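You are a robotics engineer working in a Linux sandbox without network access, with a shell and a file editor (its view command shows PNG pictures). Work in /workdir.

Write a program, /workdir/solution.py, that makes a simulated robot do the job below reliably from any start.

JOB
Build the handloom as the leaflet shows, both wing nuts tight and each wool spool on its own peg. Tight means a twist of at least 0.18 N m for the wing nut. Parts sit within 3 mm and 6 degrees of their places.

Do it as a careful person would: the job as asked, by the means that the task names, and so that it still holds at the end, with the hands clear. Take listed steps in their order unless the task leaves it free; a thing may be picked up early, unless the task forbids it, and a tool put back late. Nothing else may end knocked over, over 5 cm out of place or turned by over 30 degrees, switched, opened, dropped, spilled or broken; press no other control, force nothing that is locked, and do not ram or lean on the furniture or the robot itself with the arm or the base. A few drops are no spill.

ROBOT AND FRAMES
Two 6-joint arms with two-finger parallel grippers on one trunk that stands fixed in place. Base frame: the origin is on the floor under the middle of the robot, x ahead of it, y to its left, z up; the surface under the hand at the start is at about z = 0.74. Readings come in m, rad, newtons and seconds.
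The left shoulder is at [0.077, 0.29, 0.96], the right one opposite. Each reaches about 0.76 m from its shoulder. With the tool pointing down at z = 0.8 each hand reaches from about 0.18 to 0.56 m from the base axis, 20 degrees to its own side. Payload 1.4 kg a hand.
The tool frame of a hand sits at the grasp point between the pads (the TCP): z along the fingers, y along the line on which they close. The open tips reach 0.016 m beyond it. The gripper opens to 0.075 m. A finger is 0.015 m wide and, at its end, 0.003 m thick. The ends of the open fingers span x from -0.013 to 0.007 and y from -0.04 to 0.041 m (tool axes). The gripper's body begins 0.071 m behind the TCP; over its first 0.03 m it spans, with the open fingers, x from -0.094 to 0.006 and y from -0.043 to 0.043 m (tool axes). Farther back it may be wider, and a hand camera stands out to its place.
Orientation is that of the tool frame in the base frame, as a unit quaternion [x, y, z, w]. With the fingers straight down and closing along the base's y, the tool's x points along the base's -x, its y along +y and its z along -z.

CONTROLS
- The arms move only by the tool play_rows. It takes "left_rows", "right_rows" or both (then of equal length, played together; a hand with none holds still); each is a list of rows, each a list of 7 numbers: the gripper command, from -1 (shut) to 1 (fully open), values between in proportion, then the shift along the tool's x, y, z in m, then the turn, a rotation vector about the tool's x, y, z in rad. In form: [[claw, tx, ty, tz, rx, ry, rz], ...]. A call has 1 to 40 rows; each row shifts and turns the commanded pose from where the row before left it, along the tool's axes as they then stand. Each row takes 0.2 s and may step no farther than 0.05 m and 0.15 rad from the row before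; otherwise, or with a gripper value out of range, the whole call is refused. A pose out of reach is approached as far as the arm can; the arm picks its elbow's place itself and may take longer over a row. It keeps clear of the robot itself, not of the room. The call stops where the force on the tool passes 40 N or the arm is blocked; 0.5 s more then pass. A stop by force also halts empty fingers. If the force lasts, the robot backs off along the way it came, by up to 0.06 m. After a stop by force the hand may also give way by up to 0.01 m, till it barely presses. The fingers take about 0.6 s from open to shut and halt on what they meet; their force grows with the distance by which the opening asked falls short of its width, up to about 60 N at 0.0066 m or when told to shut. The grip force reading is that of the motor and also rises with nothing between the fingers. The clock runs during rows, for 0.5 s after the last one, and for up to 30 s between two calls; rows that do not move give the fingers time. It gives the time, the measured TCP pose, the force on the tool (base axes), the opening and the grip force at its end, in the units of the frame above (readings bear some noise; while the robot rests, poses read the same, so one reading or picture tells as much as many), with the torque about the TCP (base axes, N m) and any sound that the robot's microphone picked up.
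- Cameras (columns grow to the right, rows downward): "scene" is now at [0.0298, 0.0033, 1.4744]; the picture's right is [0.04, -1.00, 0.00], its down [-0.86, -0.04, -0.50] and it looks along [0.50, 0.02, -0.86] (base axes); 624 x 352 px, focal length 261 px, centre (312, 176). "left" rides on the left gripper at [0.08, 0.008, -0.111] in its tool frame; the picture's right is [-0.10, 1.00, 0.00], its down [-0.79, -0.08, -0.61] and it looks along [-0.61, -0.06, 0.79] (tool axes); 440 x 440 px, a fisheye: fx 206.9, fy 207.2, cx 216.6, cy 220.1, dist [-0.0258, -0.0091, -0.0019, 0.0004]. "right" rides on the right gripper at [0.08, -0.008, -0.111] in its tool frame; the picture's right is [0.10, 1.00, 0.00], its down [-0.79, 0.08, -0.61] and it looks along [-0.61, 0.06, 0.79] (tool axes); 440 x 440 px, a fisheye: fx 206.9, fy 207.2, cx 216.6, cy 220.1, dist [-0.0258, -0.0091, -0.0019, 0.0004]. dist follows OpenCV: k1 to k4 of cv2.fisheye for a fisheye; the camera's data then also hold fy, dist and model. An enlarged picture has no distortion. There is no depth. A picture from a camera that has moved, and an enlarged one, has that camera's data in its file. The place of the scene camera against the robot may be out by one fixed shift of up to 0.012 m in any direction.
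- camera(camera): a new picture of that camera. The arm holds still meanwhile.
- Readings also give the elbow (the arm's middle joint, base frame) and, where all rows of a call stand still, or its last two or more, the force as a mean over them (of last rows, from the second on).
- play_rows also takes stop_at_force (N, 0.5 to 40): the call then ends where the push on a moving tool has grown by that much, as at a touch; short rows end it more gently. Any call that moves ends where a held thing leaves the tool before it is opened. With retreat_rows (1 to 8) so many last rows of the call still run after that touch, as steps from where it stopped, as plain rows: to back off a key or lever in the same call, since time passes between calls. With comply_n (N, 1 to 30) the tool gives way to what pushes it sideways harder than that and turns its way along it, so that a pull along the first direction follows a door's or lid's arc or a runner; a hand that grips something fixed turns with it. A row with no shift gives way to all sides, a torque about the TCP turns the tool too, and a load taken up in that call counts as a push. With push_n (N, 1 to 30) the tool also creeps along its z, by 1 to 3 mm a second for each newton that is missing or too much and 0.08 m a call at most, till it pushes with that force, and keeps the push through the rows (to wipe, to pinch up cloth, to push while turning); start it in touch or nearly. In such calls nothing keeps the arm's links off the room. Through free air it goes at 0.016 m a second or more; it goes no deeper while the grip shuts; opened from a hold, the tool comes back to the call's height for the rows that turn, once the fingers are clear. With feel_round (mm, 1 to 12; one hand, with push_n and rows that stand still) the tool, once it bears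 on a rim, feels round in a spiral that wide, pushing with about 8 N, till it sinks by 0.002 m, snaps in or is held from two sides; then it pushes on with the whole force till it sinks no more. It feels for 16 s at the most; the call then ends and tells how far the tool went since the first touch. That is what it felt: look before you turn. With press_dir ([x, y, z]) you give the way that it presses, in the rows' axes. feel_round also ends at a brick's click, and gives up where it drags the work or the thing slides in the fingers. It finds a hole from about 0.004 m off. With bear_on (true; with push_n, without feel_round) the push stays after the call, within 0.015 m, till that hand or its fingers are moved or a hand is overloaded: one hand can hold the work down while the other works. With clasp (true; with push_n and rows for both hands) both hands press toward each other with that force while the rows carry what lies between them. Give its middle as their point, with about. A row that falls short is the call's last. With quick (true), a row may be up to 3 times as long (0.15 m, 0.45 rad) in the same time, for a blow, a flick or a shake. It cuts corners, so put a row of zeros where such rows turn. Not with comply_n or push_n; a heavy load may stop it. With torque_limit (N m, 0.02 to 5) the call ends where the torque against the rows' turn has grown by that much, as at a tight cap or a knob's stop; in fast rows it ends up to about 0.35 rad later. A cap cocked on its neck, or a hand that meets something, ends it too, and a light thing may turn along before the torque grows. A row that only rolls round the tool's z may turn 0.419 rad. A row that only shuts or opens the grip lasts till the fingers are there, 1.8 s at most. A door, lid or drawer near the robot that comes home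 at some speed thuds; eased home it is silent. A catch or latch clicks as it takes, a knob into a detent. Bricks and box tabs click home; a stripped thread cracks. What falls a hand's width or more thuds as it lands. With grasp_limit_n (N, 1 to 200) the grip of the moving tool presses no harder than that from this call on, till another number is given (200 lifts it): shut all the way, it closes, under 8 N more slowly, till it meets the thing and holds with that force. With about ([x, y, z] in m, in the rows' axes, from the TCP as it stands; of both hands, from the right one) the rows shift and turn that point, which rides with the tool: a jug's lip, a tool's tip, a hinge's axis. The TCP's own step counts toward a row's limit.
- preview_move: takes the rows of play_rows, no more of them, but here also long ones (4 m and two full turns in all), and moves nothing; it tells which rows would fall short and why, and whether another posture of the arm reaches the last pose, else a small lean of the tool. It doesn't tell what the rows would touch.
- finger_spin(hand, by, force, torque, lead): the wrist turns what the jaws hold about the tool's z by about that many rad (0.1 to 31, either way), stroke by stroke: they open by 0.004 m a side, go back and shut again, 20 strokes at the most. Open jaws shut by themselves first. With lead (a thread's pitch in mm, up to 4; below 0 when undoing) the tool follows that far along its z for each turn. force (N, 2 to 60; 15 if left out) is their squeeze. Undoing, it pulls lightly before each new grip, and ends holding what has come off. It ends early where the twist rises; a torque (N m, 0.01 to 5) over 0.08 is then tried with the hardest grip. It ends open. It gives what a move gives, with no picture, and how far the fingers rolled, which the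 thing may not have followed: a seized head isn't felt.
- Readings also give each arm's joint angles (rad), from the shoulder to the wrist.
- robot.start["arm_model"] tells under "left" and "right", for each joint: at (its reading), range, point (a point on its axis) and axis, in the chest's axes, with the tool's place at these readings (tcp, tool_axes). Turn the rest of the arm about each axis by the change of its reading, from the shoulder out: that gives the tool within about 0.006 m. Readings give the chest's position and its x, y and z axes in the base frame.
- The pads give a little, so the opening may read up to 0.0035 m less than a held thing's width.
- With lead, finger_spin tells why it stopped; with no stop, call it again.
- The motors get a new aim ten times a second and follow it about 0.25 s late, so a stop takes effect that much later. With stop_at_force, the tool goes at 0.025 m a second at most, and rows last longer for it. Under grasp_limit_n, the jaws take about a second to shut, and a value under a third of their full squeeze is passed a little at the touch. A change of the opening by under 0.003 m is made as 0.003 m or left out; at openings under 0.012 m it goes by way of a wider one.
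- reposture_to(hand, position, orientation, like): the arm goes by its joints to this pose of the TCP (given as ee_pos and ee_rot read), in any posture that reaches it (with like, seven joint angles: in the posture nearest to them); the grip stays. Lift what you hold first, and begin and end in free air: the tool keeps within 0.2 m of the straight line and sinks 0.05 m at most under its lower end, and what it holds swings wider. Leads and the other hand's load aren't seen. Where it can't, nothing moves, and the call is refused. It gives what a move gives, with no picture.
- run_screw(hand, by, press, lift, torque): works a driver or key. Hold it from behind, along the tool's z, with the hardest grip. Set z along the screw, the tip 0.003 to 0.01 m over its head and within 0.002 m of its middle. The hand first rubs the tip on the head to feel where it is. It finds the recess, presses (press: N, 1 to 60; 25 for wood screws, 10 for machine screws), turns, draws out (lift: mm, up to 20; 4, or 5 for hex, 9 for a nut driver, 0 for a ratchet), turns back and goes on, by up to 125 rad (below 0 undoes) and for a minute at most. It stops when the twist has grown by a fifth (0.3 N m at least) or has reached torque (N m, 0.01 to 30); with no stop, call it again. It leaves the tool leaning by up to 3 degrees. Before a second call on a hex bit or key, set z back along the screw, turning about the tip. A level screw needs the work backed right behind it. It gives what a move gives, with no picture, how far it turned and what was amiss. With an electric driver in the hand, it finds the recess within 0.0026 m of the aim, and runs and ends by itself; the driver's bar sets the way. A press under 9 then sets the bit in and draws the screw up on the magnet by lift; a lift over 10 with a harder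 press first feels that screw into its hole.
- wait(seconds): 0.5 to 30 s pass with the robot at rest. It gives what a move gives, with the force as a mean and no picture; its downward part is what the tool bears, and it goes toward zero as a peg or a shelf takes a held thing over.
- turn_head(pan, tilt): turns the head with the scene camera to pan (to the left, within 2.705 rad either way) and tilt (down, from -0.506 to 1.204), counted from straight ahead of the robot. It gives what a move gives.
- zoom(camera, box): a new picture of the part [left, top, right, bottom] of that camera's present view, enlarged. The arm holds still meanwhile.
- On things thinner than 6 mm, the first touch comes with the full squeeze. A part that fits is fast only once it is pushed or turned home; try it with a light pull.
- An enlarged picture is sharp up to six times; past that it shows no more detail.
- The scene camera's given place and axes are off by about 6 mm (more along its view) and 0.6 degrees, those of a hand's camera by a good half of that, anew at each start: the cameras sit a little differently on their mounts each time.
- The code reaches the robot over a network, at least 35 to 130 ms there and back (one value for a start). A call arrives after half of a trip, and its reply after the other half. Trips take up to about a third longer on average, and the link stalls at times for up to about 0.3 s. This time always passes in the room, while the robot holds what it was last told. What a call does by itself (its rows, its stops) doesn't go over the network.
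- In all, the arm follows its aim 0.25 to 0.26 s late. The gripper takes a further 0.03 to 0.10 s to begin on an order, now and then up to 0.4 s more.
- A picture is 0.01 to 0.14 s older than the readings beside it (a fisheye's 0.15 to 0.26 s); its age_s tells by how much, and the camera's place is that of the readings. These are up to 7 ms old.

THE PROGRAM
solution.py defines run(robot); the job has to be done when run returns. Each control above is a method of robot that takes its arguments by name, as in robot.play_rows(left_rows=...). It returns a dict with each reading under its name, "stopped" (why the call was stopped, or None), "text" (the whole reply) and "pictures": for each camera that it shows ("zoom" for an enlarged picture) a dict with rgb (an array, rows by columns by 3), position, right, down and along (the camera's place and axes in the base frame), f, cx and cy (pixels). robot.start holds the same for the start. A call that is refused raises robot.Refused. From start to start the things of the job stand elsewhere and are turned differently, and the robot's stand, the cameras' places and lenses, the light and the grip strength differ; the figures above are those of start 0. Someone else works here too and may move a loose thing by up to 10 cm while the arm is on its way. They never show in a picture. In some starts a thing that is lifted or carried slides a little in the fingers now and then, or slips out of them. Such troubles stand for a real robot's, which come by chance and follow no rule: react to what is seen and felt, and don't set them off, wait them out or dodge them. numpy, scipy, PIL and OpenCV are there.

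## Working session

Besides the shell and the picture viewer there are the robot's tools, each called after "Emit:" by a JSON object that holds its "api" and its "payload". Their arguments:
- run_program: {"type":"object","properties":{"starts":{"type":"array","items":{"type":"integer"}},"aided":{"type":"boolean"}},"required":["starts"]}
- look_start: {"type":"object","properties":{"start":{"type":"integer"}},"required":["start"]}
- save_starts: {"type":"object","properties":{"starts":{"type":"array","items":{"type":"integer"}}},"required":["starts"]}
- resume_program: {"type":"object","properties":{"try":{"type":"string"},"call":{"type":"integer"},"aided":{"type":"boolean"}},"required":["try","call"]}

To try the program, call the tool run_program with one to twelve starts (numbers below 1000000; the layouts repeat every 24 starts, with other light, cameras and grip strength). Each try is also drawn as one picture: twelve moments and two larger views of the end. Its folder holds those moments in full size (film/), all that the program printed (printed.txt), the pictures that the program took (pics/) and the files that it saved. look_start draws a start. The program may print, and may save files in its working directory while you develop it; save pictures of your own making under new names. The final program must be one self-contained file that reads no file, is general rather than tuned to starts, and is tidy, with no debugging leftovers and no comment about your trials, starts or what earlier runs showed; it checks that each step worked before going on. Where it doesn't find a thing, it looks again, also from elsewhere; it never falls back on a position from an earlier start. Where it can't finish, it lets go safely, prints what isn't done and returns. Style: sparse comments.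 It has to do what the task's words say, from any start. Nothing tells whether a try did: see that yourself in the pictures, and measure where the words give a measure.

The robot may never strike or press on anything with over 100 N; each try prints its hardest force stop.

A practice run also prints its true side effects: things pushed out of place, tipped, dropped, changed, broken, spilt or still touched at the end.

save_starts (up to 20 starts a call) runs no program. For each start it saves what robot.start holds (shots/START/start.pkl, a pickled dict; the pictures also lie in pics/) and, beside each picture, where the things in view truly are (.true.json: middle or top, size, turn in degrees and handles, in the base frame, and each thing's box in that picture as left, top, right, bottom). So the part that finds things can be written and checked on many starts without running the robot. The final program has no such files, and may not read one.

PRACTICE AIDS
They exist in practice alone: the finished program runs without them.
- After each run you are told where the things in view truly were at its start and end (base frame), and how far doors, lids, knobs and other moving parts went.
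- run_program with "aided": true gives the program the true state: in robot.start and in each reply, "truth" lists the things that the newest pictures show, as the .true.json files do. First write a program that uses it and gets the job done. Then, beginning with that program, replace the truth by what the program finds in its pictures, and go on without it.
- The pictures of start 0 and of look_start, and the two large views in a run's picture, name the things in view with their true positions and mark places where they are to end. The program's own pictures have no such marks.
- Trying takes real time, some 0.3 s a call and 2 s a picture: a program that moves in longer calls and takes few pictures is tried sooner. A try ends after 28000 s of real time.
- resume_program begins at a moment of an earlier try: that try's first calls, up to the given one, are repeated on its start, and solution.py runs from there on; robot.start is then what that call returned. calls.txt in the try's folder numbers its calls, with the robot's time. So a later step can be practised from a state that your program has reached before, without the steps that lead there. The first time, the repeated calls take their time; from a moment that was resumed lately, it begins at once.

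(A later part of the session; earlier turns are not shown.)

```bash
cd /workdir && cat src/j_job.py src/f_parts.py
```

```text
# ---------------------------------------------------------------- the wing nuts, and the job as a whole

NUT_GRIPS = np.array([grip((0, 0, 12), 0, lean) for lean in (10, 20, 30, 40, 50, 60)])
NUT_GAP, NOTCH = 0.056, 5 * DEG
SNUG, FIRM, TIGHT = 0.13, 0.22, 0.33  # N m, with room for the error of the reading


class Job(Handler):
    def wrench(self, nut):
        """By arm, heading and lean: what a notch of a stroke on the nut is worth there, and the way in."""
        grips = Grasps(nut.shape, NUT_GRIPS, np.full(len(NUT_GRIPS), NUT_GAP - SPARE), None)
        cost, way = np.swapaxes([self.costs(arm, nut, grips, pose(nut.p) @ yaws(72), MM) for arm in self.arms], 0, 1)
        if not np.isfinite(cost.min()):
            raise Setback("no hand can turn the nut")
        return 1 - (cost - np.sort(cost.min((0, 2)))[8]).clip(-0.3, None) / 1.2, way

    def next_stroke(self, nut, worth, last, snug):
        """Arm, lean, first heading and notches of the best stroke; a snug nut is gripped by its wing tips."""
        strokes = []
        for quarter in (1, 3) if snug else range(4):
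            heading = yaw_of(nut.T) + quarter * np.pi / 2
            gain = np.cumsum(worth[:, (round(heading / NOTCH) - np.arange(38)) % 72], 1)[:, 2:]
            if snug:
                gain = np.minimum(gain, 8) + 0.01 * gain
            if last:
                gain[last[0], :, last[1]] += 5 - 4 * snug
            side, notches, lean = np.unravel_index(gain.argmax(), gain.shape)
            strokes.append((gain.max(), side, lean, heading, notches + 2))
        if np.isfinite(max(strokes)[0]):
            return max(strokes)[1:]
        if not snug:
            raise Setback("no hand can turn the nut")
        return self.next_stroke(nut, worth, last, False)

    def surround(self, arm, nut, grasp, way, swing, wary):
        """Bring the open fingers round a nut on its stud: by a swing about it if one is given, else from outside."""
        def at(distance):
            return backed(pose(nut.p) @ grasp, way, distance)

        def look(wary=False):
            self.look(arm, [nut.corners()], nut, spread(0.3, 0.7, 0.1, 4), wary)
            axis = apply(self.base.T, nut.slot.seats[0, :3, 3])
            nut.T = pose(np.r_[axis[:2], nut.p[2]], yaw=yaw_of(nut.T))

        if swing is None:
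            self.travel(arm, at(BACK_OFF), NUT_GAP)
        else:
            arm.arrive(arm.postures(turned(EZ, np.linspace(-swing, 0, int(abs(swing) / 0.1) + 2), nut.p) @ at(0)))
        look(wary)
        miss = between(at(0) @ pose(PAD), arm.tool.T @ pose(PAD))
        self.note("  round", miss[:3], "%.0f" % (miss[5] / DEG))
        if norm(miss[:3]) > 2.5 * MM:
            back = (at(0.014) - at(0))[:3, 3]
            if swing is None:
                self.steer(arm, lambda: at(0.022), back, lambda: [PAD], 2.5 * MM, look)
            self.steer(arm, lambda: at(0), back, lambda: [PAD], 2 * MM, look)

    def stroke(self, arm, nut, notches, idle, snug):
        """Grip the nut and turn it, in short steps near the beam; gives the greatest twist, and whether the nut stalled."""
        arm.jaws(0, rows=3, grasp_limit_n=200)
        if arm.gap < 10 * MM:
            raise Setback("the nut is not in the fingers")
        to_go, start, gap = (nut.local[2, 3] - NUT_SEAT) / PITCH, arm.tool.T, arm.gap
        done, twists, stalled = 0, [0.0], False
        while done < notches and not stalled:
            more = min(notches - done, notches if to_go > 2 else 1 if snug else 2)
            # Bearing down starts the thread, and at the end keeps the loom from turning along.
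            self.swing(arm, nut, start, (done + np.arange(1, more + 1)) * NOTCH, 6 * MM if snug else 3 * MM * (to_go > 5.5))
            done += more
            twists.append(arm.twist - np.median(idle))
            if len(idle) < 12 and to_go > 2 and twists[-1] < TIGHT:
                idle.append(arm.twist)
            snug = snug or twists[-1] > SNUG
            stalled = twists[-1] > TIGHT or min(twists[-4:]) > SNUG or 0.03 < arm.gap < gap - 0.5 * MM
        turn = between(start, arm.tool.T)[5]
        nut.T = raised(turned(EZ, turn, nut.p) @ nut.T, turn / (2 * np.pi) * PITCH)
        self.note("stroke", arm.side, "n %d turn %.0f to go %.1f gap %.1f %.1f idle %.2f" % (
            notches, turn / DEG, to_go, gap * 1e3, arm.gap * 1e3, np.median(idle)), np.round(twists[1:], 2).tolist())
        arm.unclamp(NUT_GAP)
        return max(twists), stalled

    def screw(self, nut):
        """Turn a nut down its stud, stroke by stroke, till it is tight."""
        worth, ways = self.wrench(nut)
        arm = last = None
        idle, snug, tight, stalls = ([0.08], [0.08]), False, False, []
        for _ in range(90):
            side, lean, heading, notches = self.next_stroke(nut, worth, last, snug)
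            swing = None
            if last == (side, lean):
                now = yaw_of(arm.tool.T @ inv(NUT_GRIPS[lean]))
                swing = (heading - now + 0.5) % (2 * np.pi) - 0.5
                if worth[side, np.rint(np.linspace(now, now + swing, 72) / NOTCH).astype(int)[2:] % 72, lean].min() < -3:
                    swing = None
            arm, last = self.arms[side], (side, lean)
            way = ways[side, round(heading / NOTCH) % 72, lean]
            self.surround(arm, nut, pose(yaw=heading) @ NUT_GRIPS[lean], way, swing, snug)
            across = abs(wrap(heading - yaw_of(nut.T), np.pi))
            self.note("  heading %.0f lean %d across %.0f" % (heading / DEG, lean, across / DEG))
            if 15 * DEG < across < 82 * DEG:
                continue
            twist, stalled = self.stroke(arm, nut, notches, idle[side], snug)
            to_go = (nut.local[2, 3] - NUT_SEAT) / PITCH
            snug = snug or (to_go < 1.6 and twist > SNUG)
            stalls = stalls + [twist] if stalled else []
            tight = twist > TIGHT or sum(t > FIRM for t in stalls) > 1
            if len(stalls) > 3 or (tight and to_go < 0.8):
                break
        self.withdraw(arm)
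        self.inspect(arm, nut, True)
        nut.tight = tight and nut.local[2, 3] < NUT_SEAT + 2 * MM
        if not nut.tight:
            raise Setback("the nut does not come tight")
        if not any(slot.kind is nut.kind for slot in self.undone()):
            for slot in self.slots:
                if slot.lead.any():
                    slot.lead, slot.part.doubted = 0 * EY, True

    def recover(self):
        """After a setback: see what the hands still hold, draw them out and go over the table again."""
        for arm in self.arms:
            if arm.held and arm.gap < EMPTY:
                self.lose(arm.held)
                arm.held = arm.bound = None
            if arm.bound:
                self.let_go(arm)
            elif not arm.held and arm.claw == -1 and arm.gap > EMPTY:
                arm.unclamp(arm.gap + SPARE)
        self.survey()

    def work_on(self, slot):
        """Take the next step towards filling a slot."""
        def at_hand():
            return any(map(slot.suits, self.parts))

        holder = next((arm for arm in self.arms if arm.held), None)
        if holder and slot.suits(holder.held) and not slot.part:
            self.deliver(holder, slot)
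        elif holder:
            self.set_down(holder)
        elif slot.part and slot.part.doubted:
            self.verify(slot)
        elif slot.part:
            self.screw(slot.part)
        elif at_hand():
            self.fetch(slot)
        else:
            self.survey()
            if not at_hand() and slot.setbacks % 2:
                self.verify(slot)
            if not at_hand() and not slot.part:
                self.scout(at_hand)
                if not at_hand():
                    raise Setback("the %s is not to be found" % slot.name)

    def prepare(self):
        for arm in self.arms:
            arm.go_home()
        self.robot.turn_head(pan=0.0, tilt=1.04)

    def undone(self):
        return [slot for slot in self.slots if not slot.done()]

    def build(self):
        """Work through the leaflet's steps, and go over the finished loom once more."""
        for _ in range(200):
            slot = (self.undone() or self.slots[-1:])[0]
            untried = [arm for arm in self.arms if not arm.toured]
            try:
                self.note("step", slot.name)
                if self.stale or slot.done():
                    self.recover()
                    if not self.undone():
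                        return
                elif untried:
                    self.tour(untried[-1])
                else:
                    self.work_on(slot)
            except (Setback, self.robot.Refused) as why:
                self.note("SETBACK", slot.name, why)
                self.stale, slot.setbacks = True, slot.setbacks + 1
                if slot.setbacks > 8:
                    print("giving up:", why)
                    return

    def stand_down(self):
        """Leave nothing in the hands, and draw them clear."""
        for arm in self.arms:
            for step in (self.let_go if arm.bound else self.set_down,) * bool(arm.held) + (self.park,):
                try:
                    step(arm)
                except (Setback, self.robot.Refused) as why:
                    print("while standing down:", why)


def run(robot):
    job = Job(robot)
    job.prepare()
    job.build()
    if job.undone():
        job.stand_down()
        print("not done:", ", ".join(slot.name for slot in job.undone()))
    else:
        print("the loom is built")


# ---------------------------------------------------------------- how the parts lie, how they are held and where they go

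LEANS = np.arange(-20, 66, 7.5)
STEEP = LEANS[LEANS < 45]  # at greater leans the camera sees a long part end on
WOOL = {"red": (0.60, 0.19, 0.21), "blue": (0.16, 0.27, 0.57), "cream": (0.33, 0.34, 0.33), "orange": (0.53, 0.31, 0.16)}
# Places on the tray's racks: x, y, z and heading.
RACKS = {"post": [(49, -200, 7, 0), (121, -200, 7, 0)], "lower beam": [(123, 0, 13.7, 0)], "top beam": [(53, 0, 13.7, 0)],
         "rod": [(0, -319.5, 21, 90)]}
PITCH, NUT_SEAT = 1.25 * MM, 191.8 * MM


def grip(point, yaw, lean):
    """The tool's pose with its pads at a point (mm), headed and leaned by so many degrees."""
    return pose(np.array(point) * MM, yaw=yaw * DEG) @ turned(EY, -lean * DEG) @ DOWN @ pose(-PAD)


def low(z, lean):
    return z + 2.4 * abs(np.sin(2 * lean * DEG))


class Kind:
    """A sort of part: its order of symmetry about z, the ways it can lie and its grasps."""

    def __init__(self, name, count, order, rests, *grasps):
        self.name, self.count, self.shape, self.racks = name, count, SHAPES[name], RACKS.get(name, [])
        rows = [(grip(point, yaw, lean), width * MM, cost) for family in grasps for point, yaw, lean, width, cost in family]
        self.grasps = Grasps(self.shape, *(np.array(column) for column in zip(*rows)))
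        thin = self.grasps.only(self.grasps.width < 1.5 * THIN)
        self.families = [self.grasps] + [self.grasps.askew(tip * DEG, 0) for tip in (6, 12, 18, 24)]
        self.families += [thin.askew(tip * DEG, twist * DEG) for tip in (0, 12) for twist in (20, 35, 50) if len(thin.T)]
        self.same = yaws(order)
        if name == "rod":
            self.same = (turned(EY, span(45, 15) * DEG)[:, None] @ self.same).reshape(-1, 4, 4)
        self.stances = [self.resting(rot(np.array(turn) * DEG), np.arange(0, full, step)) for turn, full, step in rests]

    def resting(self, R, headings):
        """Poses that lay the part, turned by R and then to each heading, on z = 0 with its middle over the origin."""
        return turned(EZ, headings * DEG) @ pose(-np.r_[(R @ self.shape.middle)[:2], (self.shape.corners @ R[2]).min()], R)


UP = (0, 0, 0)
KINDS = {kind.name: kind for kind in (
    Kind("post", 2, 4, [], [((0, 0, 150), 0, a, 15.7, abs(a - 25) / 100) for a in np.arange(-20, 81, 10)]),
    Kind("lower beam", 1, 2, [(UP, 180, 3)],
         [((0, -118, 14), 90, a, 34, (a - 45) / 10) for a in (48, 50, 52)],
         [((0, y, low(9, a)), 90, a, 34, (y / 90) ** 2) for y in range(-90, 91, 30) for a in STEEP]),
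    Kind("top beam", 1, 2, [(UP, 180, 3)],
         [((0, y, low(6, a)), 90, a, 34, (y / 90) ** 2) for y in range(-75, 76, 25) for a in STEEP]),
    Kind("rod", 1, 2, [(UP, 180, 3)], [((0, y, low(-1, a)), 90, a, 14, (y / 70) ** 2) for y in range(-60, 61, 20) for a in STEEP]),
    Kind("spool", 4, 24, [(UP, 1, 1)], [((0, 0, z), 0, a, 37, abs(z - 30) / 40) for z in (28, 36) for a in LEANS]),
    Kind("bracket", 2, 1, [(UP, 360, 15)], [((0, 0, low(8, a)), yaw, a, 32, 0) for yaw in (0, 180) for a in LEANS],
         [((-46.5, 0, low(z, a)), yaw, a, 16, z / 10) for z in (10, 13) for yaw in (0, 180) for a in LEANS],
         [((-17, 0, low(9, a)), yaw, a, 66, 1) for yaw in (90, -90) for a in LEANS],
         [((-46.6, 0, low(15, a)), yaw, a, 6.7, 3) for yaw in (90, -90) for a in LEANS]),
    Kind("nut", 2, 2, [(UP, 180, 18)], [((0, 0, low(7.8, a)), 0, a, 17, 0) for a in LEANS],
         [((0, 0, 13.5), 90, a, 41, 1) for a in LEANS], [((x, 0, 16), 0, a, 3.6, 2.5) for x in (-16, 16) for a in LEANS]))}


class Part(Node):
    def __init__(self, kind, T):
        super().__init__(kind.name, T, kind.shape)
        self.kind, self.slot, self.colour = kind, None, None
        self.refusals, self.alarms, self.doubted, self.tight = 0, 0, False, False

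    def corners(self):
        return apply(self.T, self.shape.corners)


class Slot:
    """A part's place on the base, the heights above it at which it threads on, and the points that must line up."""

    def __init__(self, name, kind, place, gates, keys=((0, 0, 0),)):
        self.name, self.kind, self.part, self.setbacks = name, KINDS[kind], None, 0
        self.seats = pose(np.array(place) * MM) @ (yaws(24) if kind == "nut" else self.kind.same)
        self.gates, self.keys = np.array(gates) * MM, np.array(keys) * MM
        self.top = self.gates[0, 0] + 0.018
        # Tightening the nuts twists the posts in their play, and the forks carry the rod to the left.
        self.slack, self.lead = (2.3 * MM, -MM * EY) if kind == "rod" else (2.7 * MM, 0 * EY)

    def suits(self, part):
        return part.kind is self.kind and part.slot is None and part.name in (self.kind.name, self.name)

    def done(self):
        return self.part is not None and not self.part.doubted and (self.part.tight or self.kind.name != "nut")


def leaflet_steps():
    sides = (("right", -100), ("left", 100))
    ends = ((0, -100, 0), (0, 100, 0))
    corners = ((-8, -8, 0), (8, 8, 0))
    return ([Slot(side + " post", "post", (40, y, 6.5), [(19.5, 0.9)], corners) for side, y in sides[::-1]]
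            + [Slot("lower beam", "lower beam", (40, 0, 41.3), [(163, 2.5), (134, 2), (70, 1.1)], ends)]
            + [Slot(side + " bracket", "bracket", (40, y, 111), [(93.5, 2), (64, 0.9)], corners) for side, y in sides]
            + [Slot("heddle rod", "rod", (4.3, 0, 124.4), [(13, 1.1)], ends)]
            + [Slot("top beam", "top beam", (40, 0, 175.6), [(29, 1.1)], ends)]
            + [Slot(side + " wing nut", "nut", (40, y, 200), [(4.5, 0.7)]) for side, y in sides[::-1]]
            + [Slot(colour + " spool", "spool", (-46.1, y, 25.7), [(30, 1.1)]) for colour, y in zip(WOOL, PEGS[::-1])])
```

```bash
cd /workdir && cat src/d_arm.py src/e_plan.py
```

```text
# ---------------------------------------------------------------- the arms

JOINTS = [0, 1, 3, 4, 5, 6]
LEVEL = np.array([0, 0, np.pi / 2, 0, np.pi / 2, 0])
FRICTION = np.array([0.005, 0.011, 0.007, 0.008, 0.0055, 0.006])
LIMIT = np.array([0.14, 0.14, 0.14, 0.045, 0.14, 0.14])
FULL_GAP, THIN, EMPTY = 0.075, 0.006, 0.001
PAD = np.array([0.4, 0, 8.5]) * MM
DOWN = pose(R=np.diag([-1.0, 1.0, -1.0]))


class Chain:
    """Kinematics of one arm, with a running estimate of how the true tool lies off the joint readings."""

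    def __init__(self, model, chest, shell):
        self.shell, self.bulges = shell, np.vstack([shape.corners for shape in shell]).T
        self.zero, self.points = np.array(model["at"])[JOINTS], np.array(model["point"])[JOINTS] + chest
        self.axes = np.array(model["axis"])[JOINTS]
        self.axes /= np.linalg.norm(self.axes, axis=1, keepdims=True)
        self.low, self.high = np.array(model["range"])[JOINTS].T + [LIMIT, -LIMIT]
        self.tip = pose(model["tcp"] + chest, Rotation.from_matrix(np.transpose(model["tool_axes"])).as_matrix())
        _, tip, self.points, axes = self.unfold(LEVEL)
        self.zero, self.axes, self.tip = LEVEL, np.rint(axes), pose(tip[:3, 3], np.rint(tip[:3, :3]))
        self.points[:, 1] = self.tip[1, 3] = self.points[0, 1]
        self.shoulder = np.r_[self.points[0, :2], self.points[1, 2]]
        self.wrist = np.r_[self.points[4, :2], self.points[5, 2]]
        self.mean = np.zeros(42)
        self.cov, self.travel = np.eye(42), 0.0

    def unfold(self, q):
        """Each link's motion from the zero posture, the tool's pose, and the joints' places and axes."""
        links, points, axes = [pose(np.zeros(np.shape(q)[:-1] + (3,)))], [], []
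        for j, (point, axis) in enumerate(zip(self.points, self.axes)):
            points.append(links[-1][..., :3, :3] @ point + links[-1][..., :3, 3])
            axes.append(links[-1][..., :3, :3] @ axis)
            links.append(links[-1] @ turned(axis, q[..., j] - self.zero[j], point))
        return links[1:], links[-1] @ self.tip, np.stack(points, -2), np.stack(axes, -2)

    def jacobian(self, q):
        _, T, points, axes = self.unfold(q)
        return np.concatenate([np.cross(axes, T[..., None, :3, 3] - points), axes], -1).swapaxes(-1, -2)

    def joints(self, T):
        """The elbow-up posture for a tool pose as read, and the room in rad that it leaves to the nearest limit."""
        G = T @ inv(self.tip)
        W = G[..., :3, :3] @ self.wrist + G[..., :3, 3] - self.shoulder
        swing = np.arctan2(W[..., 1], W[..., 0])
        M = rot(np.multiply.outer(-swing, EZ)) @ G[..., :3, :3]
        dip = np.arctan2(-M[..., 2, 0], M[..., 0, 0])
        dip = wrap(dip - 1) + 1
        upper, fore = self.points[2] - self.points[1], self.points[3] - self.points[2]
        a, b, last = upper[2], np.hypot(fore[0], fore[2]), self.wrist[0] - self.points[3, 0]
        x = np.hypot(W[..., 0], W[..., 1]) - (self.points[1] - self.shoulder)[0] - last * np.cos(dip)
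        z = W[..., 2] + last * np.sin(dip)
        span = np.hypot(x, z)
        lean = np.arctan2(x, z) - np.arccos(np.clip((a * a + span ** 2 - b * b) / (2 * a * span), -1, 1))
        droop = np.arctan2(a * np.cos(lean) - z, x - a * np.sin(lean)) + np.arctan2(fore[2], fore[0])
        q = LEVEL + np.stack([swing * self.axes[0, 2], lean, droop - lean, dip - droop,
                              np.arcsin(np.clip(M[..., 1, 0], -1, 1)) * self.axes[4, 2],
                              np.arctan2(-M[..., 1, 2], M[..., 1, 1]) * self.axes[5, 0]], -1)
        room = np.minimum(q - self.low, self.high - q)
        room = np.minimum(room, room * LIMIT.max() / LIMIT).min(-1)
        return q, np.minimum(room, 18 * np.minimum(a + b - span - 0.007, self.standoff(T)))

    def standoff(self, T):
        """How far the hand, as read, stays from where the robot halts it to keep it off its own stand."""
        x, y, z = np.moveaxis(T[..., :3, :3] @ self.bulges + T[..., :3, 3:], -2, 0)
        return np.max([x - 0.167, abs(y) - 0.432, z - 0.9], 0).min(-1)

    def features(self, q):
        """The tool's pose as read, and how each unknown of the error model shifts and turns it."""
        _, T, points, axes = self.unfold(q)
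        p, R = T[..., :3, 3], T[..., :3, :3]
        J = np.concatenate([np.cross(axes, p[..., None, :] - points), axes], -1).swapaxes(-1, -2)
        masses = ((1.4, (points[..., 1, :] + points[..., 2, :]) / 2, 1), (1.0, (points[..., 2, :] + points[..., 3, :]) / 2, 2),
                  (0.45, points[..., 4, :], 3), (0.4, points[..., 5, :], 4), (0.6, p + R @ [-0.04, 0, -0.1], 5))
        load = sum(9.81 * m * (np.arange(6) <= j) * (axes * np.cross(EZ, at[..., None, :] - points)).sum(-1)
                   for m, at, j in masses)
        world, mount = np.zeros_like(J) + np.eye(6), np.zeros_like(J)
        world[..., :3, 3:] = -skew(p - [0.3, 0, 0.8])
        mount[..., :3, :3] = mount[..., 3:, 3:] = R
        by_joint = (np.full(6, 0.03), load * [0.005, 0.005, 0.005, 0.02, 0.02, 0.02], np.tanh(load / 0.05) * 0.005,
                    (q - [0.4, 0.5, 1.4, 0.8, 1.57, 0]) * 0.008)
        return T, np.concatenate([J * k[..., None, :] for k in by_joint]
                                 + [world * spread(12, 5, 0.3, 0.7), mount * spread(1, 1, 0.25, 0.25),
                                    J * 0.002 + np.diag(spread(0.3, 0.3, 0, 0))], -1)

    def tool_at(self, q):
        T, F = self.features(q)
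        return moved(T, F @ self.mean)

    def solve(self, T, rounds=4):
        """Joint readings that bring the true tool to T, and their room."""
        q, room = self.joints(T)
        for _ in range(rounds):
            q, room = self.joints(moved(T, -self.features(q)[1] @ self.mean))
        return q, room

    def forget(self):
        """The last six unknowns hold only near one posture."""
        keep = np.r_[np.ones(36), np.full(6, np.exp(-0.1 - self.travel / 0.5))]
        self.travel = 0.0
        self.mean *= keep
        self.cov = self.cov * np.outer(keep, keep) + np.diag(1 - keep ** 2 + 1e-5)

    def doubt(self, q):
        F = self.features(q)[1]
        return np.linalg.cholesky(F @ self.cov @ F.T)

    def learn(self, q, T, cov):
        """Take in that the tool was seen at T, with this covariance left."""
        read, F = self.features(q)
        before = F @ self.cov @ F.T
        gain = self.cov @ F.T @ np.linalg.inv(before)
        self.mean += gain @ (between(read, T) - F @ self.mean)
        self.cov += gain @ (cov - before) @ gain.T


class Setback(Exception):
    """A step did not go as planned."""


class Missing(Setback):
    """A part is not where it should be."""


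class Arm(Chain):
    def __init__(self, robot, side):
        start = robot.start
        self.robot, self.side, self.out = robot, side, 1 if side == "left" else -1
        super().__init__(start["arm_model"][side], np.array(start["chest position"]), hand(self.out))
        self.q = np.array(start["arm_model"][side]["at"])[JOINTS]
        self.gap, self.twist = start[side + "_finger_gap"], 0.0
        self.claw, self.parked, self.toured = 1.0, False, False
        self.held = self.anchor = self.bound = None
        self.aim, self.lag, self.rising = self.unfold(self.q)[1], np.outer([-1, 1], FRICTION), np.ones(6, bool)
        self.home = pose((0.12, 0.6 * self.out, 1.0), yaw=1.2 * self.out) @ DOWN
        self.tool = Node("tool", self.aim)
        self.eye = Node("camera", camera_pose(start["pictures"][side]), parent=self.tool)
        self.body = [Node("arm", T, shape, self.tool) for shape, T, _ in self.pieces(self.q, self.gap)]
        self.tips = self.body[:2]

    def hand_pieces(self, T, gap):
        """The hand's solids at tool poses T: shape, poses and the margin to keep round each."""
        jaws = {side: T @ pose(np.multiply.outer(side * np.minimum(gap, FULL_GAP) / 2, EY)) for side in (1, -1)}
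        return ([(FINGERS[side][k], jaws[side], 3 * k * MM) for k in (0, 1) for side in jaws]
                + [(shape, T, 3 * MM) for shape in self.shell])

    def pieces(self, q, gap):
        links = [(shape, link @ pose(self.shoulder), 8 * MM) for shape, link in zip(LINKS, self.unfold(q)[0][1:])]
        return self.hand_pieces(self.tool_at(q), gap) + links

    def update(self, q):
        self.travel += norm(q - self.q)
        self.q = q
        self.tool.T = self.tool_at(q)
        for node, (_, T, _) in zip(self.body, self.pieces(q, self.gap)):
            node.T = T

    def read(self, reply):
        self.gap, self.twist = reply[self.side + "_finger_gap"], reply[self.side + "_moment"][2]
        T = pose(reply[self.side + "_ee_pos"], Rotation.from_quat(reply[self.side + "_ee_rot"]).as_matrix())
        self.update(self.joints(T)[0])
        return reply["stopped"] or ("out of reach" if "out of reach" in reply["text"] else None)

    def go_home(self):
        turn = Rotation.from_matrix(self.home[:3, :3]).as_quat()
        self.read(self.robot.reposture_to(hand=self.side, position=self.home[:3, 3].tolist(), orientation=turn.tolist()))
        self.aim, self.parked = self.home, True

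    def play(self, aims, **options):
        """Send the tool through poses, given as the arm reads them; gives the reason if it was stopped."""
        rows = []
        for T in aims:
            d = between(self.aim, T)
            n = int(max(norm(d[:3]) / 0.045, norm(d[3:]) / 0.14)) + 1
            for stop in moved(self.aim, np.linspace(0, d, n + 1)[1:]):
                step = inv(self.aim) @ stop
                shift, turn = step[:3, 3].round(4), rotvec(step[:3, :3]).round(3)
                rows.append([self.claw] + shift.tolist() + turn.tolist())
                self.aim = self.aim @ pose(shift, rot(turn))
        for first in range(0, len(rows), 40):
            why = self.read(self.robot.play_rows(**{self.side + "_rows": rows[first:first + 40]}, **options))
            if why:
                self.aim = self.unfold(self.q)[1]
                return why
        return None

    def follow(self, path):
        """Take the joints through postures, each one's aim running ahead by the lag that its friction causes."""
        last, lead, aims = self.q, self.joints(self.aim)[0] - self.q, []
        for before, q in zip([self.q] + list(path), path):
            going = abs(q - last) > 0.0015
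            self.rising = np.where(going, q > last, self.rising)
            ahead = np.where(going, np.where(self.rising, self.lag[1], self.lag[0]), lead)
            if abs(ahead - lead).max() > 0.004:
                aims.append(before + ahead)
            last, lead = np.where(going, q, last), ahead
            aims.append(q + lead)
        aims = np.clip(aims + aims[-1:] * 2, self.low - LIMIT + 0.005, self.high + LIMIT - 0.005)
        why = self.play(list(self.unfold(aims)[1]))
        if why or abs(self.q - path[-1]).max() > 0.2:
            raise Setback("the %s arm fell short: %s" % (self.side, why))

    def arrive(self, path):
        """Follow a path that ends in free air, and learn the joints' lag from where they stop."""
        self.follow(path)
        miss = 0.55 * (path[-1] - self.q).clip(-0.02, 0.02)
        self.lag += np.where([~self.rising, self.rising], miss, 0.5 * miss)

    def steps(self, a, b, step):
        """Postures from a to b that move the tool by no more than a step each."""
        T = self.unfold(np.linspace(a, b, 9))[1]
        d = between(T[:-1], T[1:])
        most = max(np.linalg.norm(d[:, :3], axis=1).max() / step, np.linalg.norm(d[:, 3:], axis=1).max() / 0.1)
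        return list(np.linspace(a, b, int(8 * most) + 2)[1:])

    def postures(self, poses):
        Q, room = self.solve(poses)
        if room.min() < -0.1:
            raise Setback("out of the %s arm's reach" % self.side)
        return list(Q)

    def line(self, A, B, step):
        """Postures that take the true tool straight from A to B."""
        d = between(A, B)
        n = int(max(norm(d[:3]) / step, norm(d[3:]) / min(8 * step, 0.1))) + 1
        return self.postures(moved(A, np.linspace(0, d, n + 1)[1:]))

    def glide(self, T, step):
        self.follow(self.line(self.tool.T, T, step))

    def approach(self, T, back):
        """Come to T from `back` away with a run-up in every joint, which makes the stop repeatable."""
        start = pose(back) @ T
        Q = np.array([self.solve(start)[0]] + self.line(start, T, 0.0026))
        way = np.where(Q[-1] - Q[0] < -0.003, -1, 1)
        spare = 0.007 * np.clip(np.linspace(1, -0.6, len(Q)), 0, 1)[:, None]
        Q = Q[-1] - way * np.maximum(way * (Q[-1] - Q), spare)
        self.arrive(self.line(self.tool.T, start, 0.008)[:-1] + [Q[0]] * 2 + list(Q[1:]))

    def jaws(self, gap, rows=2, **options):
        self.claw = float(np.clip(2 * gap / FULL_GAP - 1, -1, 1))
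        self.play([self.aim] * rows, **options)

    def unclamp(self, gap):
        """Stop pressing, then open the fingers."""
        self.play([self.unfold(self.q + self.lag.mean(0))[1]])
        self.jaws(gap)

    def pictures(self, *foci):
        """A view from the hand's camera, and an enlarged one round each set of points."""
        views = [View(self.robot.camera(camera=self.side)["pictures"][self.side], self.eye)]
        for focus in foci:
            uv = views[0].project(focus).clip(40, 400)
            half = np.clip(np.ptp(uv, axis=0).max() / 2 + 10, 45, 120)
            middle = ((uv.min(0) + uv.max(0)) / 2).clip(25 + half, 415 - half)
            frame = np.r_[middle - half, middle + half].astype(int).tolist()
            views.append(View(self.robot.zoom(camera=self.side, box=frame)["pictures"]["zoom"], self.eye))
        return views


# ---------------------------------------------------------------- clearance, paths and grasps

BACK_OFF, SPARE = 0.055, 0.012


def clearances(pieces, obstacles, cap):
    """Distances, up to cap, by posture, piece and obstacle."""
    out = np.full((len(pieces[0][1]), len(pieces), len(obstacles)), cap)
    backs = inv(np.array([node.T for node in obstacles]))
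    middles, halves = (np.array([getattr(node.shape, key) for node in obstacles]) for key in ("middle", "half"))
    for i, (shape, T, margin) in enumerate(pieces):
        rel = backs[:, None] @ T
        at = rel[..., :3, :3] @ shape.middle + rel[..., :3, 3] - middles[:, None]
        near = (abs(at) - abs(rel[..., :3, :3]) @ shape.half - halves[:, None]).max(-1) < cap + margin
        for j in np.flatnonzero(near.any(1)):
            for rows in np.array_split(np.flatnonzero(near[j]), near[j].sum() // 60 + 1):
                P = shape.skin @ rel[j, rows, :3, :3].swapaxes(1, 2) + rel[j, rows, None, :3, 3]
                close = (abs(P - middles[j]) < halves[j] + cap + margin).all(-1)
                d = np.full(close.shape, cap + margin)
                d[close] = obstacles[j].shape.distance(P[close])
                out[rows, i, j] = np.minimum(d.min(1) - margin, cap)
    return out


def clearance(arm, Q, obstacles, gap=None):
    pieces = arm.pieces(Q, gap or arm.gap)
    if arm.held:
        pieces.append((arm.held.shape, arm.tool_at(Q) @ arm.held.local, 0.0))
    return np.minimum(clearances(pieces, obstacles, 0.025).min((1, 2)), arm.standoff(arm.unfold(Q)[1]) + 0.007)


def way_out(arm, q, obstacles, gap=None):
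    """Postures from q straight out into air so free that the fingers can go to a new gap there."""
    ways = []
    for way in (1,) if arm.held else (0, 1):
        Q, room = arm.solve(backed(arm.tool_at(q), way, np.arange(0, 0.22, 0.005)[:, None]))
        free = [clearance(arm, Q, obstacles, g) for g in (np.linspace(arm.gap, gap, 3) if gap else [None])]
        end = np.argmax((np.min(free, 0) > 0.016) | (room < min(room[0], 0) - 0.03))
        along = free[0][:end + 1]
        ways.append((along.min() + 0.3 * along.mean() + 0.3 * np.min(free, 0)[end], [q] + list(Q[1:end + 1])))
    return max(ways, key=lambda w: w[0])[1]


def route(arm, goal, obstacles):
    """Postures from the arm's to goal with free straight ways between them."""
    ends = np.array([arm.q, goal])
    tools = arm.tool_at(ends)
    spare = clearance(arm, ends, obstacles)

    def free(Q):
        away = np.linalg.norm(arm.tool_at(Q)[:, None, :3, 3] - tools[:, :3, 3], axis=2)
        need = np.minimum(0.02, (spare - 0.3 * abs(spare) - MM + 0.12 * away).min(1))
        return clearance(arm, Q, obstacles) > need

    rng = np.random.default_rng(0)
    ladders = np.vstack([backed(T, way, np.array([[0.04], [0.09], [0.15], [0.24]])) for T in tools for way in (0, 1)])
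    for count in (0, 30, 100, 250):
        share = rng.uniform(-0.3, 1.3, (4 * count, 1)).clip(0, 1)
        T = arm.tool_at(ends[0] + share * (ends[1] - ends[0]) + rng.normal(0, count / 1000, (4 * count, 6)))
        shift = rng.normal(0, 0.02 + count / 4000, (4 * count, 3)) + rng.uniform(0, 1, (4 * count, 1)) * [-0.04, 0, 0.2]
        Q, room = arm.solve(np.vstack([ladders, pose(shift) @ T]))
        Q = np.vstack([Q[room > 0][:count + 16], arm.joints(arm.home)[0]])
        Q = np.vstack([ends, Q[free(Q)]])
        low = np.maximum(1.02 - arm.tool_at(Q)[:, 2, 3], 0)
        length = np.linalg.norm((Q[:, None] - Q) * [1, 1, 1, 0.6, 0.5, 0.3], axis=2) + 0.08
        cost = length * (1 + (count > 0) * 8 * (low[:, None] + low))
        checked = set()
        for _ in range(60 + count):
            total, before = dijkstra(cost, indices=1, return_predecessors=True)
            if not np.isfinite(total[0]):
                break
            path = [0]
            while path[-1] != 1:
                path.append(before[path[-1]])
            for a, b in zip(path, path[1:]):
                if (a, b) not in checked and not free(np.linspace(Q[a], Q[b], int(length[a, b] / 0.025) + 2)[1:-1]).all():
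                    cost[a, b] = cost[b, a] = np.inf
                    break
                checked.add((a, b))
            else:
                return Q[path]
    raise Setback("no free way for the %s arm" % arm.side)


def backed(T, way, distance):
    """Tool poses drawn back along the fingers (way 0), upward (1) or between the two."""
    d = way * EZ - (1 - way) * T[..., :3, 2]
    return pose(d / np.linalg.norm(d, axis=-1, keepdims=True) * distance) @ T


class Grasps:
    """Tool poses in a part's frame, before and after the pads have squared it, with its width and a cost."""

    def __init__(self, shape, T, width, cost, square=None, gap=None):
        self.shape, self.T, self.width, self.cost = shape, T, width, cost
        self.square, self.gap = (T, width + SPARE) if square is None else (square, gap)

    def only(self, rows):
        return Grasps(self.shape, self.T[rows], self.width[rows], self.cost[rows], self.square[rows], self.gap[rows])

    def squared(self):
        return Grasps(self.shape, self.square, self.width, self.cost)

    def askew(self, tip, twist):
        """The same grasps with the hand tipped and twisted either way about the pads."""
        turns = [np.cross(EZ, self.T[:, :3, 1]) * a + EZ * b for a, b in itertools.product({tip, -tip}, {twist, -twist})]
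        T = np.vstack([moved(self.T @ pose(PAD), np.c_[0 * turn, turn]) for turn in turns]) @ pose(-PAD)
        rest = self.width, self.cost + 10 * tip + 12 * twist ** 2, self.T, self.gap + 0.012 * max(tip, twist)
        return Grasps(self.shape, T, *(np.concatenate([x] * len(turns)) for x in rest))


def rate(arm, grasps, places, height, obstacles):
    """Costs, by place and grasp, of taking or leaving a part that goes straight up or down by height; and the ways in."""
    tools = (places[:, None] @ grasps.T).reshape(-1, 4, 4)
    widths, gaps = np.tile(grasps.width, len(places)), np.tile(grasps.gap, len(places))

    def toll(alive, T, opening):
        cost = np.full(len(tools), np.inf)
        rows = np.flatnonzero(alive)
        if len(rows):
            Q, room = arm.solve(T[rows].reshape(-1, 4, 4), 2)
            room = room.reshape(len(rows), -1).min(1)
            Q, rows, room = Q.reshape(len(rows), -1, 6)[room > 0], rows[room > 0], room[room > 0]
        if len(rows):
            d = clearances(arm.pieces(Q.reshape(-1, 6), np.repeat(opening[rows], Q.shape[1])), obstacles, 0.012)
            d = d.reshape(len(rows), Q.shape[1], -1).min(1)
            crowd = ((1 - d / 0.012) ** 4).sum(1)
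            cost[rows] = np.where(d.min(1) > 1.2 * MM, 2 * np.maximum(1 - room / 0.3, 0) ** 2 + 2 * crowd, np.inf)
        return cost

    def backing(T, way):
        return np.stack([backed(T, way, BACK_OFF * k) for k in (0, 0.3, 0.65, 1)], 1)

    def fouls(way):
        """Whether the open hand meets the part itself."""
        pieces = arm.hand_pieces(backing(grasps.T, way).reshape(-1, 4, 4), np.repeat(grasps.gap, 4))
        d = clearances(pieces, [Node("part", np.eye(4), grasps.shape)], 0.002)
        return np.tile(d.reshape(len(grasps.T), -1).min(1) < 1.2 * MM, len(places))

    rises = np.linspace(0, height, int(height / 0.02) + 2)
    alive = (tools[:, 2, 2] < -0.2) & (arm.joints(tools)[1] > -0.15) & (arm.joints(raised(tools, height))[1] > -0.15)
    alive = np.isfinite(toll(alive, tools[:, None], gaps))
    shut = toll(alive, raised(tools[:, None], rises), widths)
    ways = np.array([toll(np.isfinite(shut) & ~fouls(way), backing(tools, way), gaps) + 0.1 * way for way in (0, 1)])
    return ((shut + ways.min(0)) / 2).reshape(len(places), -1), ways.argmin(0).reshape(len(places), -1)
```

```bash
cd /workdir && cat src/g_survey.py src/b_kit.py; cat L; tail -30 runs/035_start3/log.txt | cut -c1-200
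```

```text
# ---------------------------------------------------------------- finding things

SURE = 0.63
LEVELS = TABLE + np.array([0, 6, 13.7, 31.7]) * MM


def patch(middle, x, y, step):
    return middle + grid(span(x, step), span(y, step), [0])


def refine(view, node, known):
    """Fit one thing to a view; gives how sure the match is."""
    family = [node] + [n for n in known if node in n.chain()[1:]]
    fit([view], family, {node: spread(4, 0.01, 0.01, 6)}, known, (5, 4, 2, 1.5))
    return agreement(family)


def search(view, node, stances, spots, cover, slack=2, wood=None):
    """Try a thing in each stance at each spot, ignoring what `cover` hides; gives the likeliest poses with their scores."""
    rest = copy.copy(view)
    rest.maps = {slack: view.edge_map(slack) * (1 - cv2.dilate(silhouette(view, cover), np.ones((3, 3))))}
    cells = np.unique(np.floor(spots[:, :2] / 0.16), axis=0, return_inverse=True)[1].ravel()
    found = []
    for group in (spots[cells == k] for k in np.unique(cells)):
        steps = group - group.mean(0)
        for stance in stances:
            node.T = pose(group.mean(0)) @ stance
            score = sweep(rest, [node], node, np.c_[steps, 0 * steps], slack=slack, most=110)
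            if wood is not None:
                inner = 0.8 * node.shape.skin[::len(node.shape.skin) // 40] + 0.2 * node.shape.middle
                uv, J = view.slope(apply(node.T, inner))
                share = view.sample(uv + np.einsum("nij,kj->kni", J, steps), wood).mean((1, 2))
                score *= np.minimum(0.3 + share, 1)
            found.append((score.max(), pose(group[score.argmax()]) @ stance))
    return sorted(found, key=lambda f: -f[0])[:8]


class Scene:
    """What stands on the table."""

    def __init__(self):
        self.tray, self.base, self.leaflet = (Node(name, np.eye(4), SHAPES[name]) for name in ("tray", "base", "leaflet"))
        self.racks, self.floor = (Node(name, np.eye(4), SHAPES[name], self.tray) for name in ("racks", "floor"))
        self.marks = [self.tray, self.racks, self.base]
        self.parts, self.slots = [], leaflet_steps()
        self.white = np.ones(3)

    def loose(self):
        return [part for part in self.parts if part.parent is None]

    def nearest_seat(self, part, slot):
        return slot.seats[np.linalg.norm(between(self.base.T @ slot.seats, part.T[None])[:, 3:], axis=1).argmin()]

    def offset(self, part, seat, keys):
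        """How far the part's key points are from where they would be in a seat: sideways and upward."""
        d = apply(part.T, keys) - apply(self.base.T @ seat, keys)
        return np.linalg.norm(d[:, :2], axis=1).max(), d[:, 2].max()

    def seat(self, part, slot):
        part.T = self.base.T @ self.nearest_seat(part, slot)
        part.ride(self.base)
        part.slot, slot.part = slot, part

    def lose(self, part):
        self.parts.remove(part)
        if part.slot:
            part.slot.part = None

    def locate(self, view, node, spots, turn, step, known):
        """Keep a large thing where it still matches, else search for it."""
        was, things = node.T, known + self.marks + self.parts
        found = [(refine(view, node, things) + 0.03 if node.p.any() else 0, node.T)]
        if found[0][0] < 0.7:
            for _, node.T in search(view, node, turned(EZ, span(turn, step) * DEG), spots, known, 4):
                found.append((refine(view, node, things), node.T))
        sure, T = max(found, key=lambda f: f[0])
        self.note("   locate", node.name, "%.2f %.2f" % (found[0][0], sure), between(was, T)[:2], "%.1f" % (between(was, T)[5] / DEG))
        node.T = T if sure > 0.3 and norm(between(was, T) * [1, 1, 1, 0, 0, 0.15]) > 4 * MM else was
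        if sure < 0.3:
            raise Setback("the %s is not to be seen" % node.name)

    def settle(self, view, part):
        """Slide a part along the line of sight onto the lowest surface where it has room."""
        T, P = part.T, apply(part.T, part.shape.skin)
        middle, bottom = P.mean(0), part.corners()[:, 2].min()
        sole = ((0.7 * P + 0.3 * middle) * [1, 1, 0] + (bottom + 2.5 * MM) * EZ)[P[:, 2] < P[:, 2].min() + 1.5 * MM]
        sight = middle - view.eye.p
        for level in LEVELS:
            shift = sight * (level - bottom) / sight[2]
            part.T = pose(shift) @ T
            if all(n.shape.distance(apply(inv(n.T), sole + shift)).min() > 0 for n in (self.floor, self.racks, self.base)):
                break

    def guesses(self, view, part, known):
        """Batches of scored poses to try: in the racks, lying on the table, lying on the base."""
        yield [(0.6, self.tray.T @ pose(np.array(place) * MM, yaw=yaw * DEG)) for *place, yaw in part.kind.racks]
        rgb = cv2.blur(view.rgb, (3, 3)) / self.white
        warm = np.clip(((rgb[..., 0] - rgb[..., 2]) / (rgb.sum(2) + 0.1) - 0.02) / 0.04, 0, 1).astype(np.float32)
        wood = warm * (1 - silhouette(view, known))
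        spots = apply(self.tray.T, patch([0.1, 0, FLOOR - TABLE], 0.315, 0.6, 0.003))
        uv = view.project(spots + 0.02 * EZ)
        spots = spots[view.inside(uv) & (view.sample(uv, cv2.blur(wood, (41, 41)))[:, 0] > 0.05)]
        for stances in part.kind.stances:
            yield search(view, part, stances, spots, known, wood=None if part.kind.name == "spool" else wood)
        spots = apply(self.base.T, patch([0, 0, 0.0257], 0.075, 0.135, 0.003))
        for stances in part.kind.stances:
            yield search(view, part, stances, spots, [n for n in known if n is not self.base])

    def find(self, view, kind, hands):
        """Look for one more part of a kind."""
        part, known = Part(kind, np.eye(4)), hands + self.marks + self.parts + [self.leaflet]
        best, where = 0.0, None
        for lying, batch in enumerate(self.guesses(view, part, known)):
            for score, part.T in batch:
                if score > 0.3 and refine(view, part, known) > 0.3:
                    if lying:
                        self.settle(view, part)
                    sure = (3 * refine(view, part, known) + score) / 4
                    core = apply(part.T, 0.7 * part.shape.skin + 0.3 * part.shape.middle)
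                    if sure > best and all((n.shape.distance(apply(inv(n.T), core)) < 0).mean() < 0.1 for n in self.parts):
                        best, where = sure, part.T
            if best > SURE:
                break
        self.note("   find", kind.name, "%.2f" % best, where if where is None else where[:3, 3])
        if best > SURE:
            part.T = where
            self.parts.append(part)
        return best > SURE

    def find_missing(self, view, hands):
        for kind in KINDS.values():
            while sum(part.kind is kind for part in self.parts) < kind.count and self.find(view, kind, hands):
                if kind.name == "spool":
                    self.parts[-1].colour = self.colour(view, self.parts[-1])
        spools = [part for part in self.parts if part.kind.name == "spool"]
        if spools:
            apart = [[norm(spool.colour - wool) for wool in WOOL.values()] for spool in spools]
            for i, k in zip(*linear_sum_assignment(apart)):
                spools[i].name = list(WOOL)[k] + " spool"

    def colour(self, view, spool):
        P = spool.shape.skin[abs(spool.shape.skin[:, 2] - 0.025) < 0.012]
        eye = apply(inv(spool.T), view.eye.p)
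        P = apply(spool.T, P[P[:, :2] @ eye[:2] > 0.011 * norm(eye[:2])])
        rgb = np.median(view.sample(view.project(P)), axis=0) / self.white
        return rgb / rgb.sum()

    def update(self, view, hands):
        """Bring the model up to date from a view of the whole table."""
        first = not self.leaflet.p.any()
        if not first:
            things = self.marks + [part for part in self.parts if part not in hands]
            fit([view], things, {view.eye.parent: spread(5, 8, 0.5, 0.3)}, things + hands, (6, 4, 2, 1.5))
        self.locate(view, self.tray, patch([0.46, -0.03, TABLE], 0.16, 0.2, 0.004), 6, 1, hands)
        middle = apply(self.tray.T, [-0.075, 0, FLOOR - TABLE])
        self.locate(view, self.base, patch(middle, 0.11, 0.11, 0.004), 42, 3, hands + [self.tray])
        if first:
            flat = spread(9, 0.01, 0.01, 1)
            fit([view], self.marks, {view.eye.parent: spread(0.1, 8, 0.6, 0.01), self.tray: flat, self.base: flat}, self.marks)
            self.locate(view, self.leaflet, patch(apply(self.tray.T, [0.22, 0, 0]), 0.08, 0.1, 0.004), 20, 2, self.marks)
            beside = apply(self.tray.T, grid(span(0.15, 0.01), [-0.42, 0.42], [0]))
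            self.white = np.median(view.sample(view.project(beside)), axis=0)
        for part in [part for part in self.parts if part.parent in (None, self.base)]:
            was = part.T
            refine(view, part, hands + self.marks + self.parts)
            amiss = part.points > 15 and part.match < 0.5
            self.note("   check", part.name, "%.2f %d" % (part.match, part.points), part.p - was[:3, 3])
            if part.slot:
                part.doubted, part.T = part.doubted or amiss or norm(part.p - was[:3, 3]) > 6 * MM, was
            elif amiss:
                self.lose(part)
        self.find_missing(view, hands)


# ---------------------------------------------------------------- the kit
# Each part's frame has z up and x away from the robot, as it stands in the finished loom.

TABLE, FLOOR = 0.74, 0.746
POSTS, PEGS = (-100, 100), (-99, -33, 33, 99)


def kit_shapes():
    def section(side, z0, z1):
        return squares((side, z0), (side, z1 - 1.5), (side - 2.1, z1))

    def prong(back, face):
        return np.vstack([box(back, face, -8, 8, 7.4, 18.1), box(back, face + 1.6 * np.sign(back - face), -8, 8, 7.4, 20.7)])

    def bar(half):
        return lathe([(4.7, -half), (4.7, half)], n=16)

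    a = np.arange(16) * np.pi / 8
    oval = np.c_[9 * np.cos(a), 5.25 * np.sin(a)] @ rot(EZ * 54 * DEG)[:2, :2].T + [13.2, 10.7]
    wing = np.vstack([np.c_[oval[:, 0], np.full(16, y), oval[:, 1]] for y in (-1.8, 1.8)])
    slope = rot(EY * 30 * DEG)
    return {
        "base": Shape(pierced(-75, 75, -135, 135, 0, 25.7, 40, POSTS, 16.8)
                      + [lathe([(3.9, 25.7), (3.9, 54.5), (2.6, 55.8)], -46.1, y) for y in PEGS]),
        "post": Shape([squares((13.8, 0), (15.8, 1.5), (15.8, 19.6)), section(25.7, 19.6, 33.7), section(21, 33.7, 104),
                       section(15.7, 104, 168), lathe([(3.9, 168), (3.9, 196.8), (3, 198)])], step=1, skin=4),
        "lower beam": Shape(pierced(-17, 17, -125, 125, 0, 21.7, 0, POSTS, 22.6), skin=6),
        "top beam": Shape([box(-17, 17, -125, 125, 0, 15.8)], [(0, y, 15.8, 5.1) for y in POSTS], skin=6),
        "bracket": Shape(pierced(-15.9, 15.9, -15.9, 15.9, 0, 15.6, 0, (0,), 16.8)
                         + [box(-50, -15.9, -8, 8, 0, 7.4), prong(-22.2, -27.3), prong(-50, -43.3)], step=1, skin=4),
        "rod": Shape([lathe([(6, -125), (7, -124), (7, 124), (6, 125)])[:, [1, 2, 0]]], skin=5),
        "spool": Shape([lathe([(14.3, 1.9), (18.6, 8), (18.6, 42), (14.3, 48.1)], n=32), lathe([(14, 0), (14, 50)], n=32)],
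                       [(0, 0, 48.9, 4.6)], step=1, skin=5),
        "nut": Shape([lathe([(8.6, 0), (8.6, 10.7)]), wing, wing * [-1, 1, 1]], [(0, 0, 10.7, 4.3)], step=1, skin=3),
        "racks": Shape([box(25.2, 144.9, -222, -178.1, 6, 26.4)] + [box(28, 139.6, y - 4.8, y + 4.8, 6, 13.5) for y in (-75, 75)]
                       + [box(x - 4.7, x + 4.7, -333, -307, 6, 15.3) for x in (-75.5, 75.5)], step=2),
        "tray": Shape([bar(335)[:, [0, 2, 1]] + [x, 0, 9.1] for x in (-170.8, 170.8)]
                      + [bar(140)[:, [2, 0, 1]] + [0, y, 9.1] for y in (-366, 366)], step=5,
                      hidden=[lathe([(4.7, 0), (4.7, 13.8)], x * (140 + 31 * np.cos(t)), y * (335 + 31 * np.sin(t)), 8)
                              for x in (-1, 1) for y in (-1, 1) for t in np.arange(1, 5) * np.pi / 10]),
        "floor": Shape([], hidden=[box(-172, 172, -367, 367, 0, 6)]),
        "leaflet": Shape([box(0, 2, -211, 211, 3, 303) @ slope.T, box(-0.6, 0, -163, -38.5, 14, 82.5) @ slope.T], step=3,
                         hidden=[np.vstack([box(20, 195, -205, 205, 0, 1), box(150, 151, -205, 205, 240, 241)])]),
    }


SHAPES = kit_shapes()


# ---------------------------------------------------------------- the robot's shape

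def finger(side):
    def section(z, x, inner, outer, taper=0.0):
        return np.array([[6.2 - (z - 14) / 55, inner, z], [6.2 - (z - 14) / 55, outer, z],
                         [x, inner * 0.65, z], [x, outer - taper, z]]) * [1, side, 1]

    cuts = [section(14, -5.3, 0, 2.8, 1.1), section(-12.5, -29, 1.4, 7.2, 0.9), section(-28, -43, 2.7, 13.3, 0.7),
            section(-48, -66, 4, 25), section(-56, -94, 4, 29), section(-74, -94, 4, 29)]
    pieces = [np.vstack(pair) for pair in zip(cuts, cuts[1:])]
    return (Shape(pieces[:2], step=0.7, skin=2.5, grow=0.8), Shape([], hidden=pieces[2:], skin=7, grow=2))


def hand(side):
    """The gripper's body, and its camera, which sits towards `side` of the tool's y."""
    body = [box(-94, 6, -45, 45, -91, -66), lathe([(30, -91), (30, -200)], -44, 0, 12), box(-95, -70, -17, 17, -121, -91)]
    cube = box(-11, 11, -11, 11, -24, -2) @ rot(EY * -38 * DEG).T + [80, 8 * side, -111]
    stalk = np.vstack([box(-20, -19, -4, 4, -130, -120), box(80, 81, 8 * side - 4, 8 * side + 4, -127, -118)])
    return Shape([], hidden=body, skin=8, grow=2), Shape([], hidden=[cube, stalk], skin=5, grow=2)


# Upper arm, forearm and wrist, from the shoulder, with the upper arm upright and the rest level.
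LINKS = [Shape([], hidden=solids, skin=18, grow=10) for solids in (
    [box(-15, 55, -38, 38, 140, 300)],
    [box(-15, 70, -38, 38, 230, 355), box(60, 290, -32, 32, 294, 356)],
    [box(240, 345, -38, 38, 290, 358), box(295, 373, -33, 33, 355, 422)])]
FINGERS = {side: finger(side) for side in (1, -1)}
STAND = Shape([], hidden=[box(-300, 160, -425, 425, 700, 893)] + [lathe([(68, 880), (68, 1010)], 60, y, 12) for y in (-300, 300)])
TABLETOP = Shape([], hidden=[box(150, 1000, -800, 800, 700, TABLE / MM)])
#!/bin/bash
# L run start from to [width]: log lines between calls
awk -v a=$3 -v b=$4 '$1>=a && $1<=b' /workdir/runs/$1_start$2/log.txt | grep -vE "CHECKP|   check| step " | sed -E 's/ +/ /g; s/\[ /[/g; s/ \]/]/g; s/ [0-9.]+s$//; s/(-?)0\.([] ])/0\2/g' | cut -c1-${5:-230}
17   move r 17 miss [-0.2  1.8  1.8  0.6 -0.2  0.4] F [4.9, 0.42, 2.75] gap 16.6
19    locate base 0.87 0.87 [-0.13 -0.05] 0.1
19    loom 0.91 
19 look r agree 0.89 tool [13.9  5.2 -3.5  0.  -3.7 -3.8] base [0.48 0.21]    5.3s
20   move r 9 miss [-0.1 -1.4 -0.5 -0.3  0.5 -0.1] F [-6.16, -4.04, -5.57] gap 16.6
22    locate base 0.90 0.90 [-0.62 -0.24] 0.1
22    loom 0.90 
22 look r agree 0.93 tool [-2.9 -1.3 -1.1 -0.7  0.3  0.1] base [ 1.11 -0.31]    6.2s
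23   move r 7 miss [ 1.9 -0.7 -0.  -0.4 -0.  -0.5] F [6.54, 1.84, 3.2] gap 16.6
25    locate base 0.94 0.94 [-1.98  0.05] 0.1
25    loom 0.92 
25 look r agree 0.94 tool [ 2.1  2.1 -0.4  0.2  0.6  0.3] base [-0.54  0.18]    4.9s
25 step left post
31 SETBACK left post out of the right arm's reach
31 step left post
31 SETBACK left post out of the right arm's reach
31 step left post
31 SETBACK left post out of the right arm's reach
31 step left post
31 SETBACK left post out of the right arm's reach
31 step left post
31 SETBACK left post out of the right arm's reach
31 step left post
31 SETBACK left post out of the right arm's reach
31 step left post
31 SETBACK left post out of the right arm's reach
31 step left post
31 SETBACK left post out of the right arm's reach
31 step left post
31 SETBACK left post out of the right arm's reach
```

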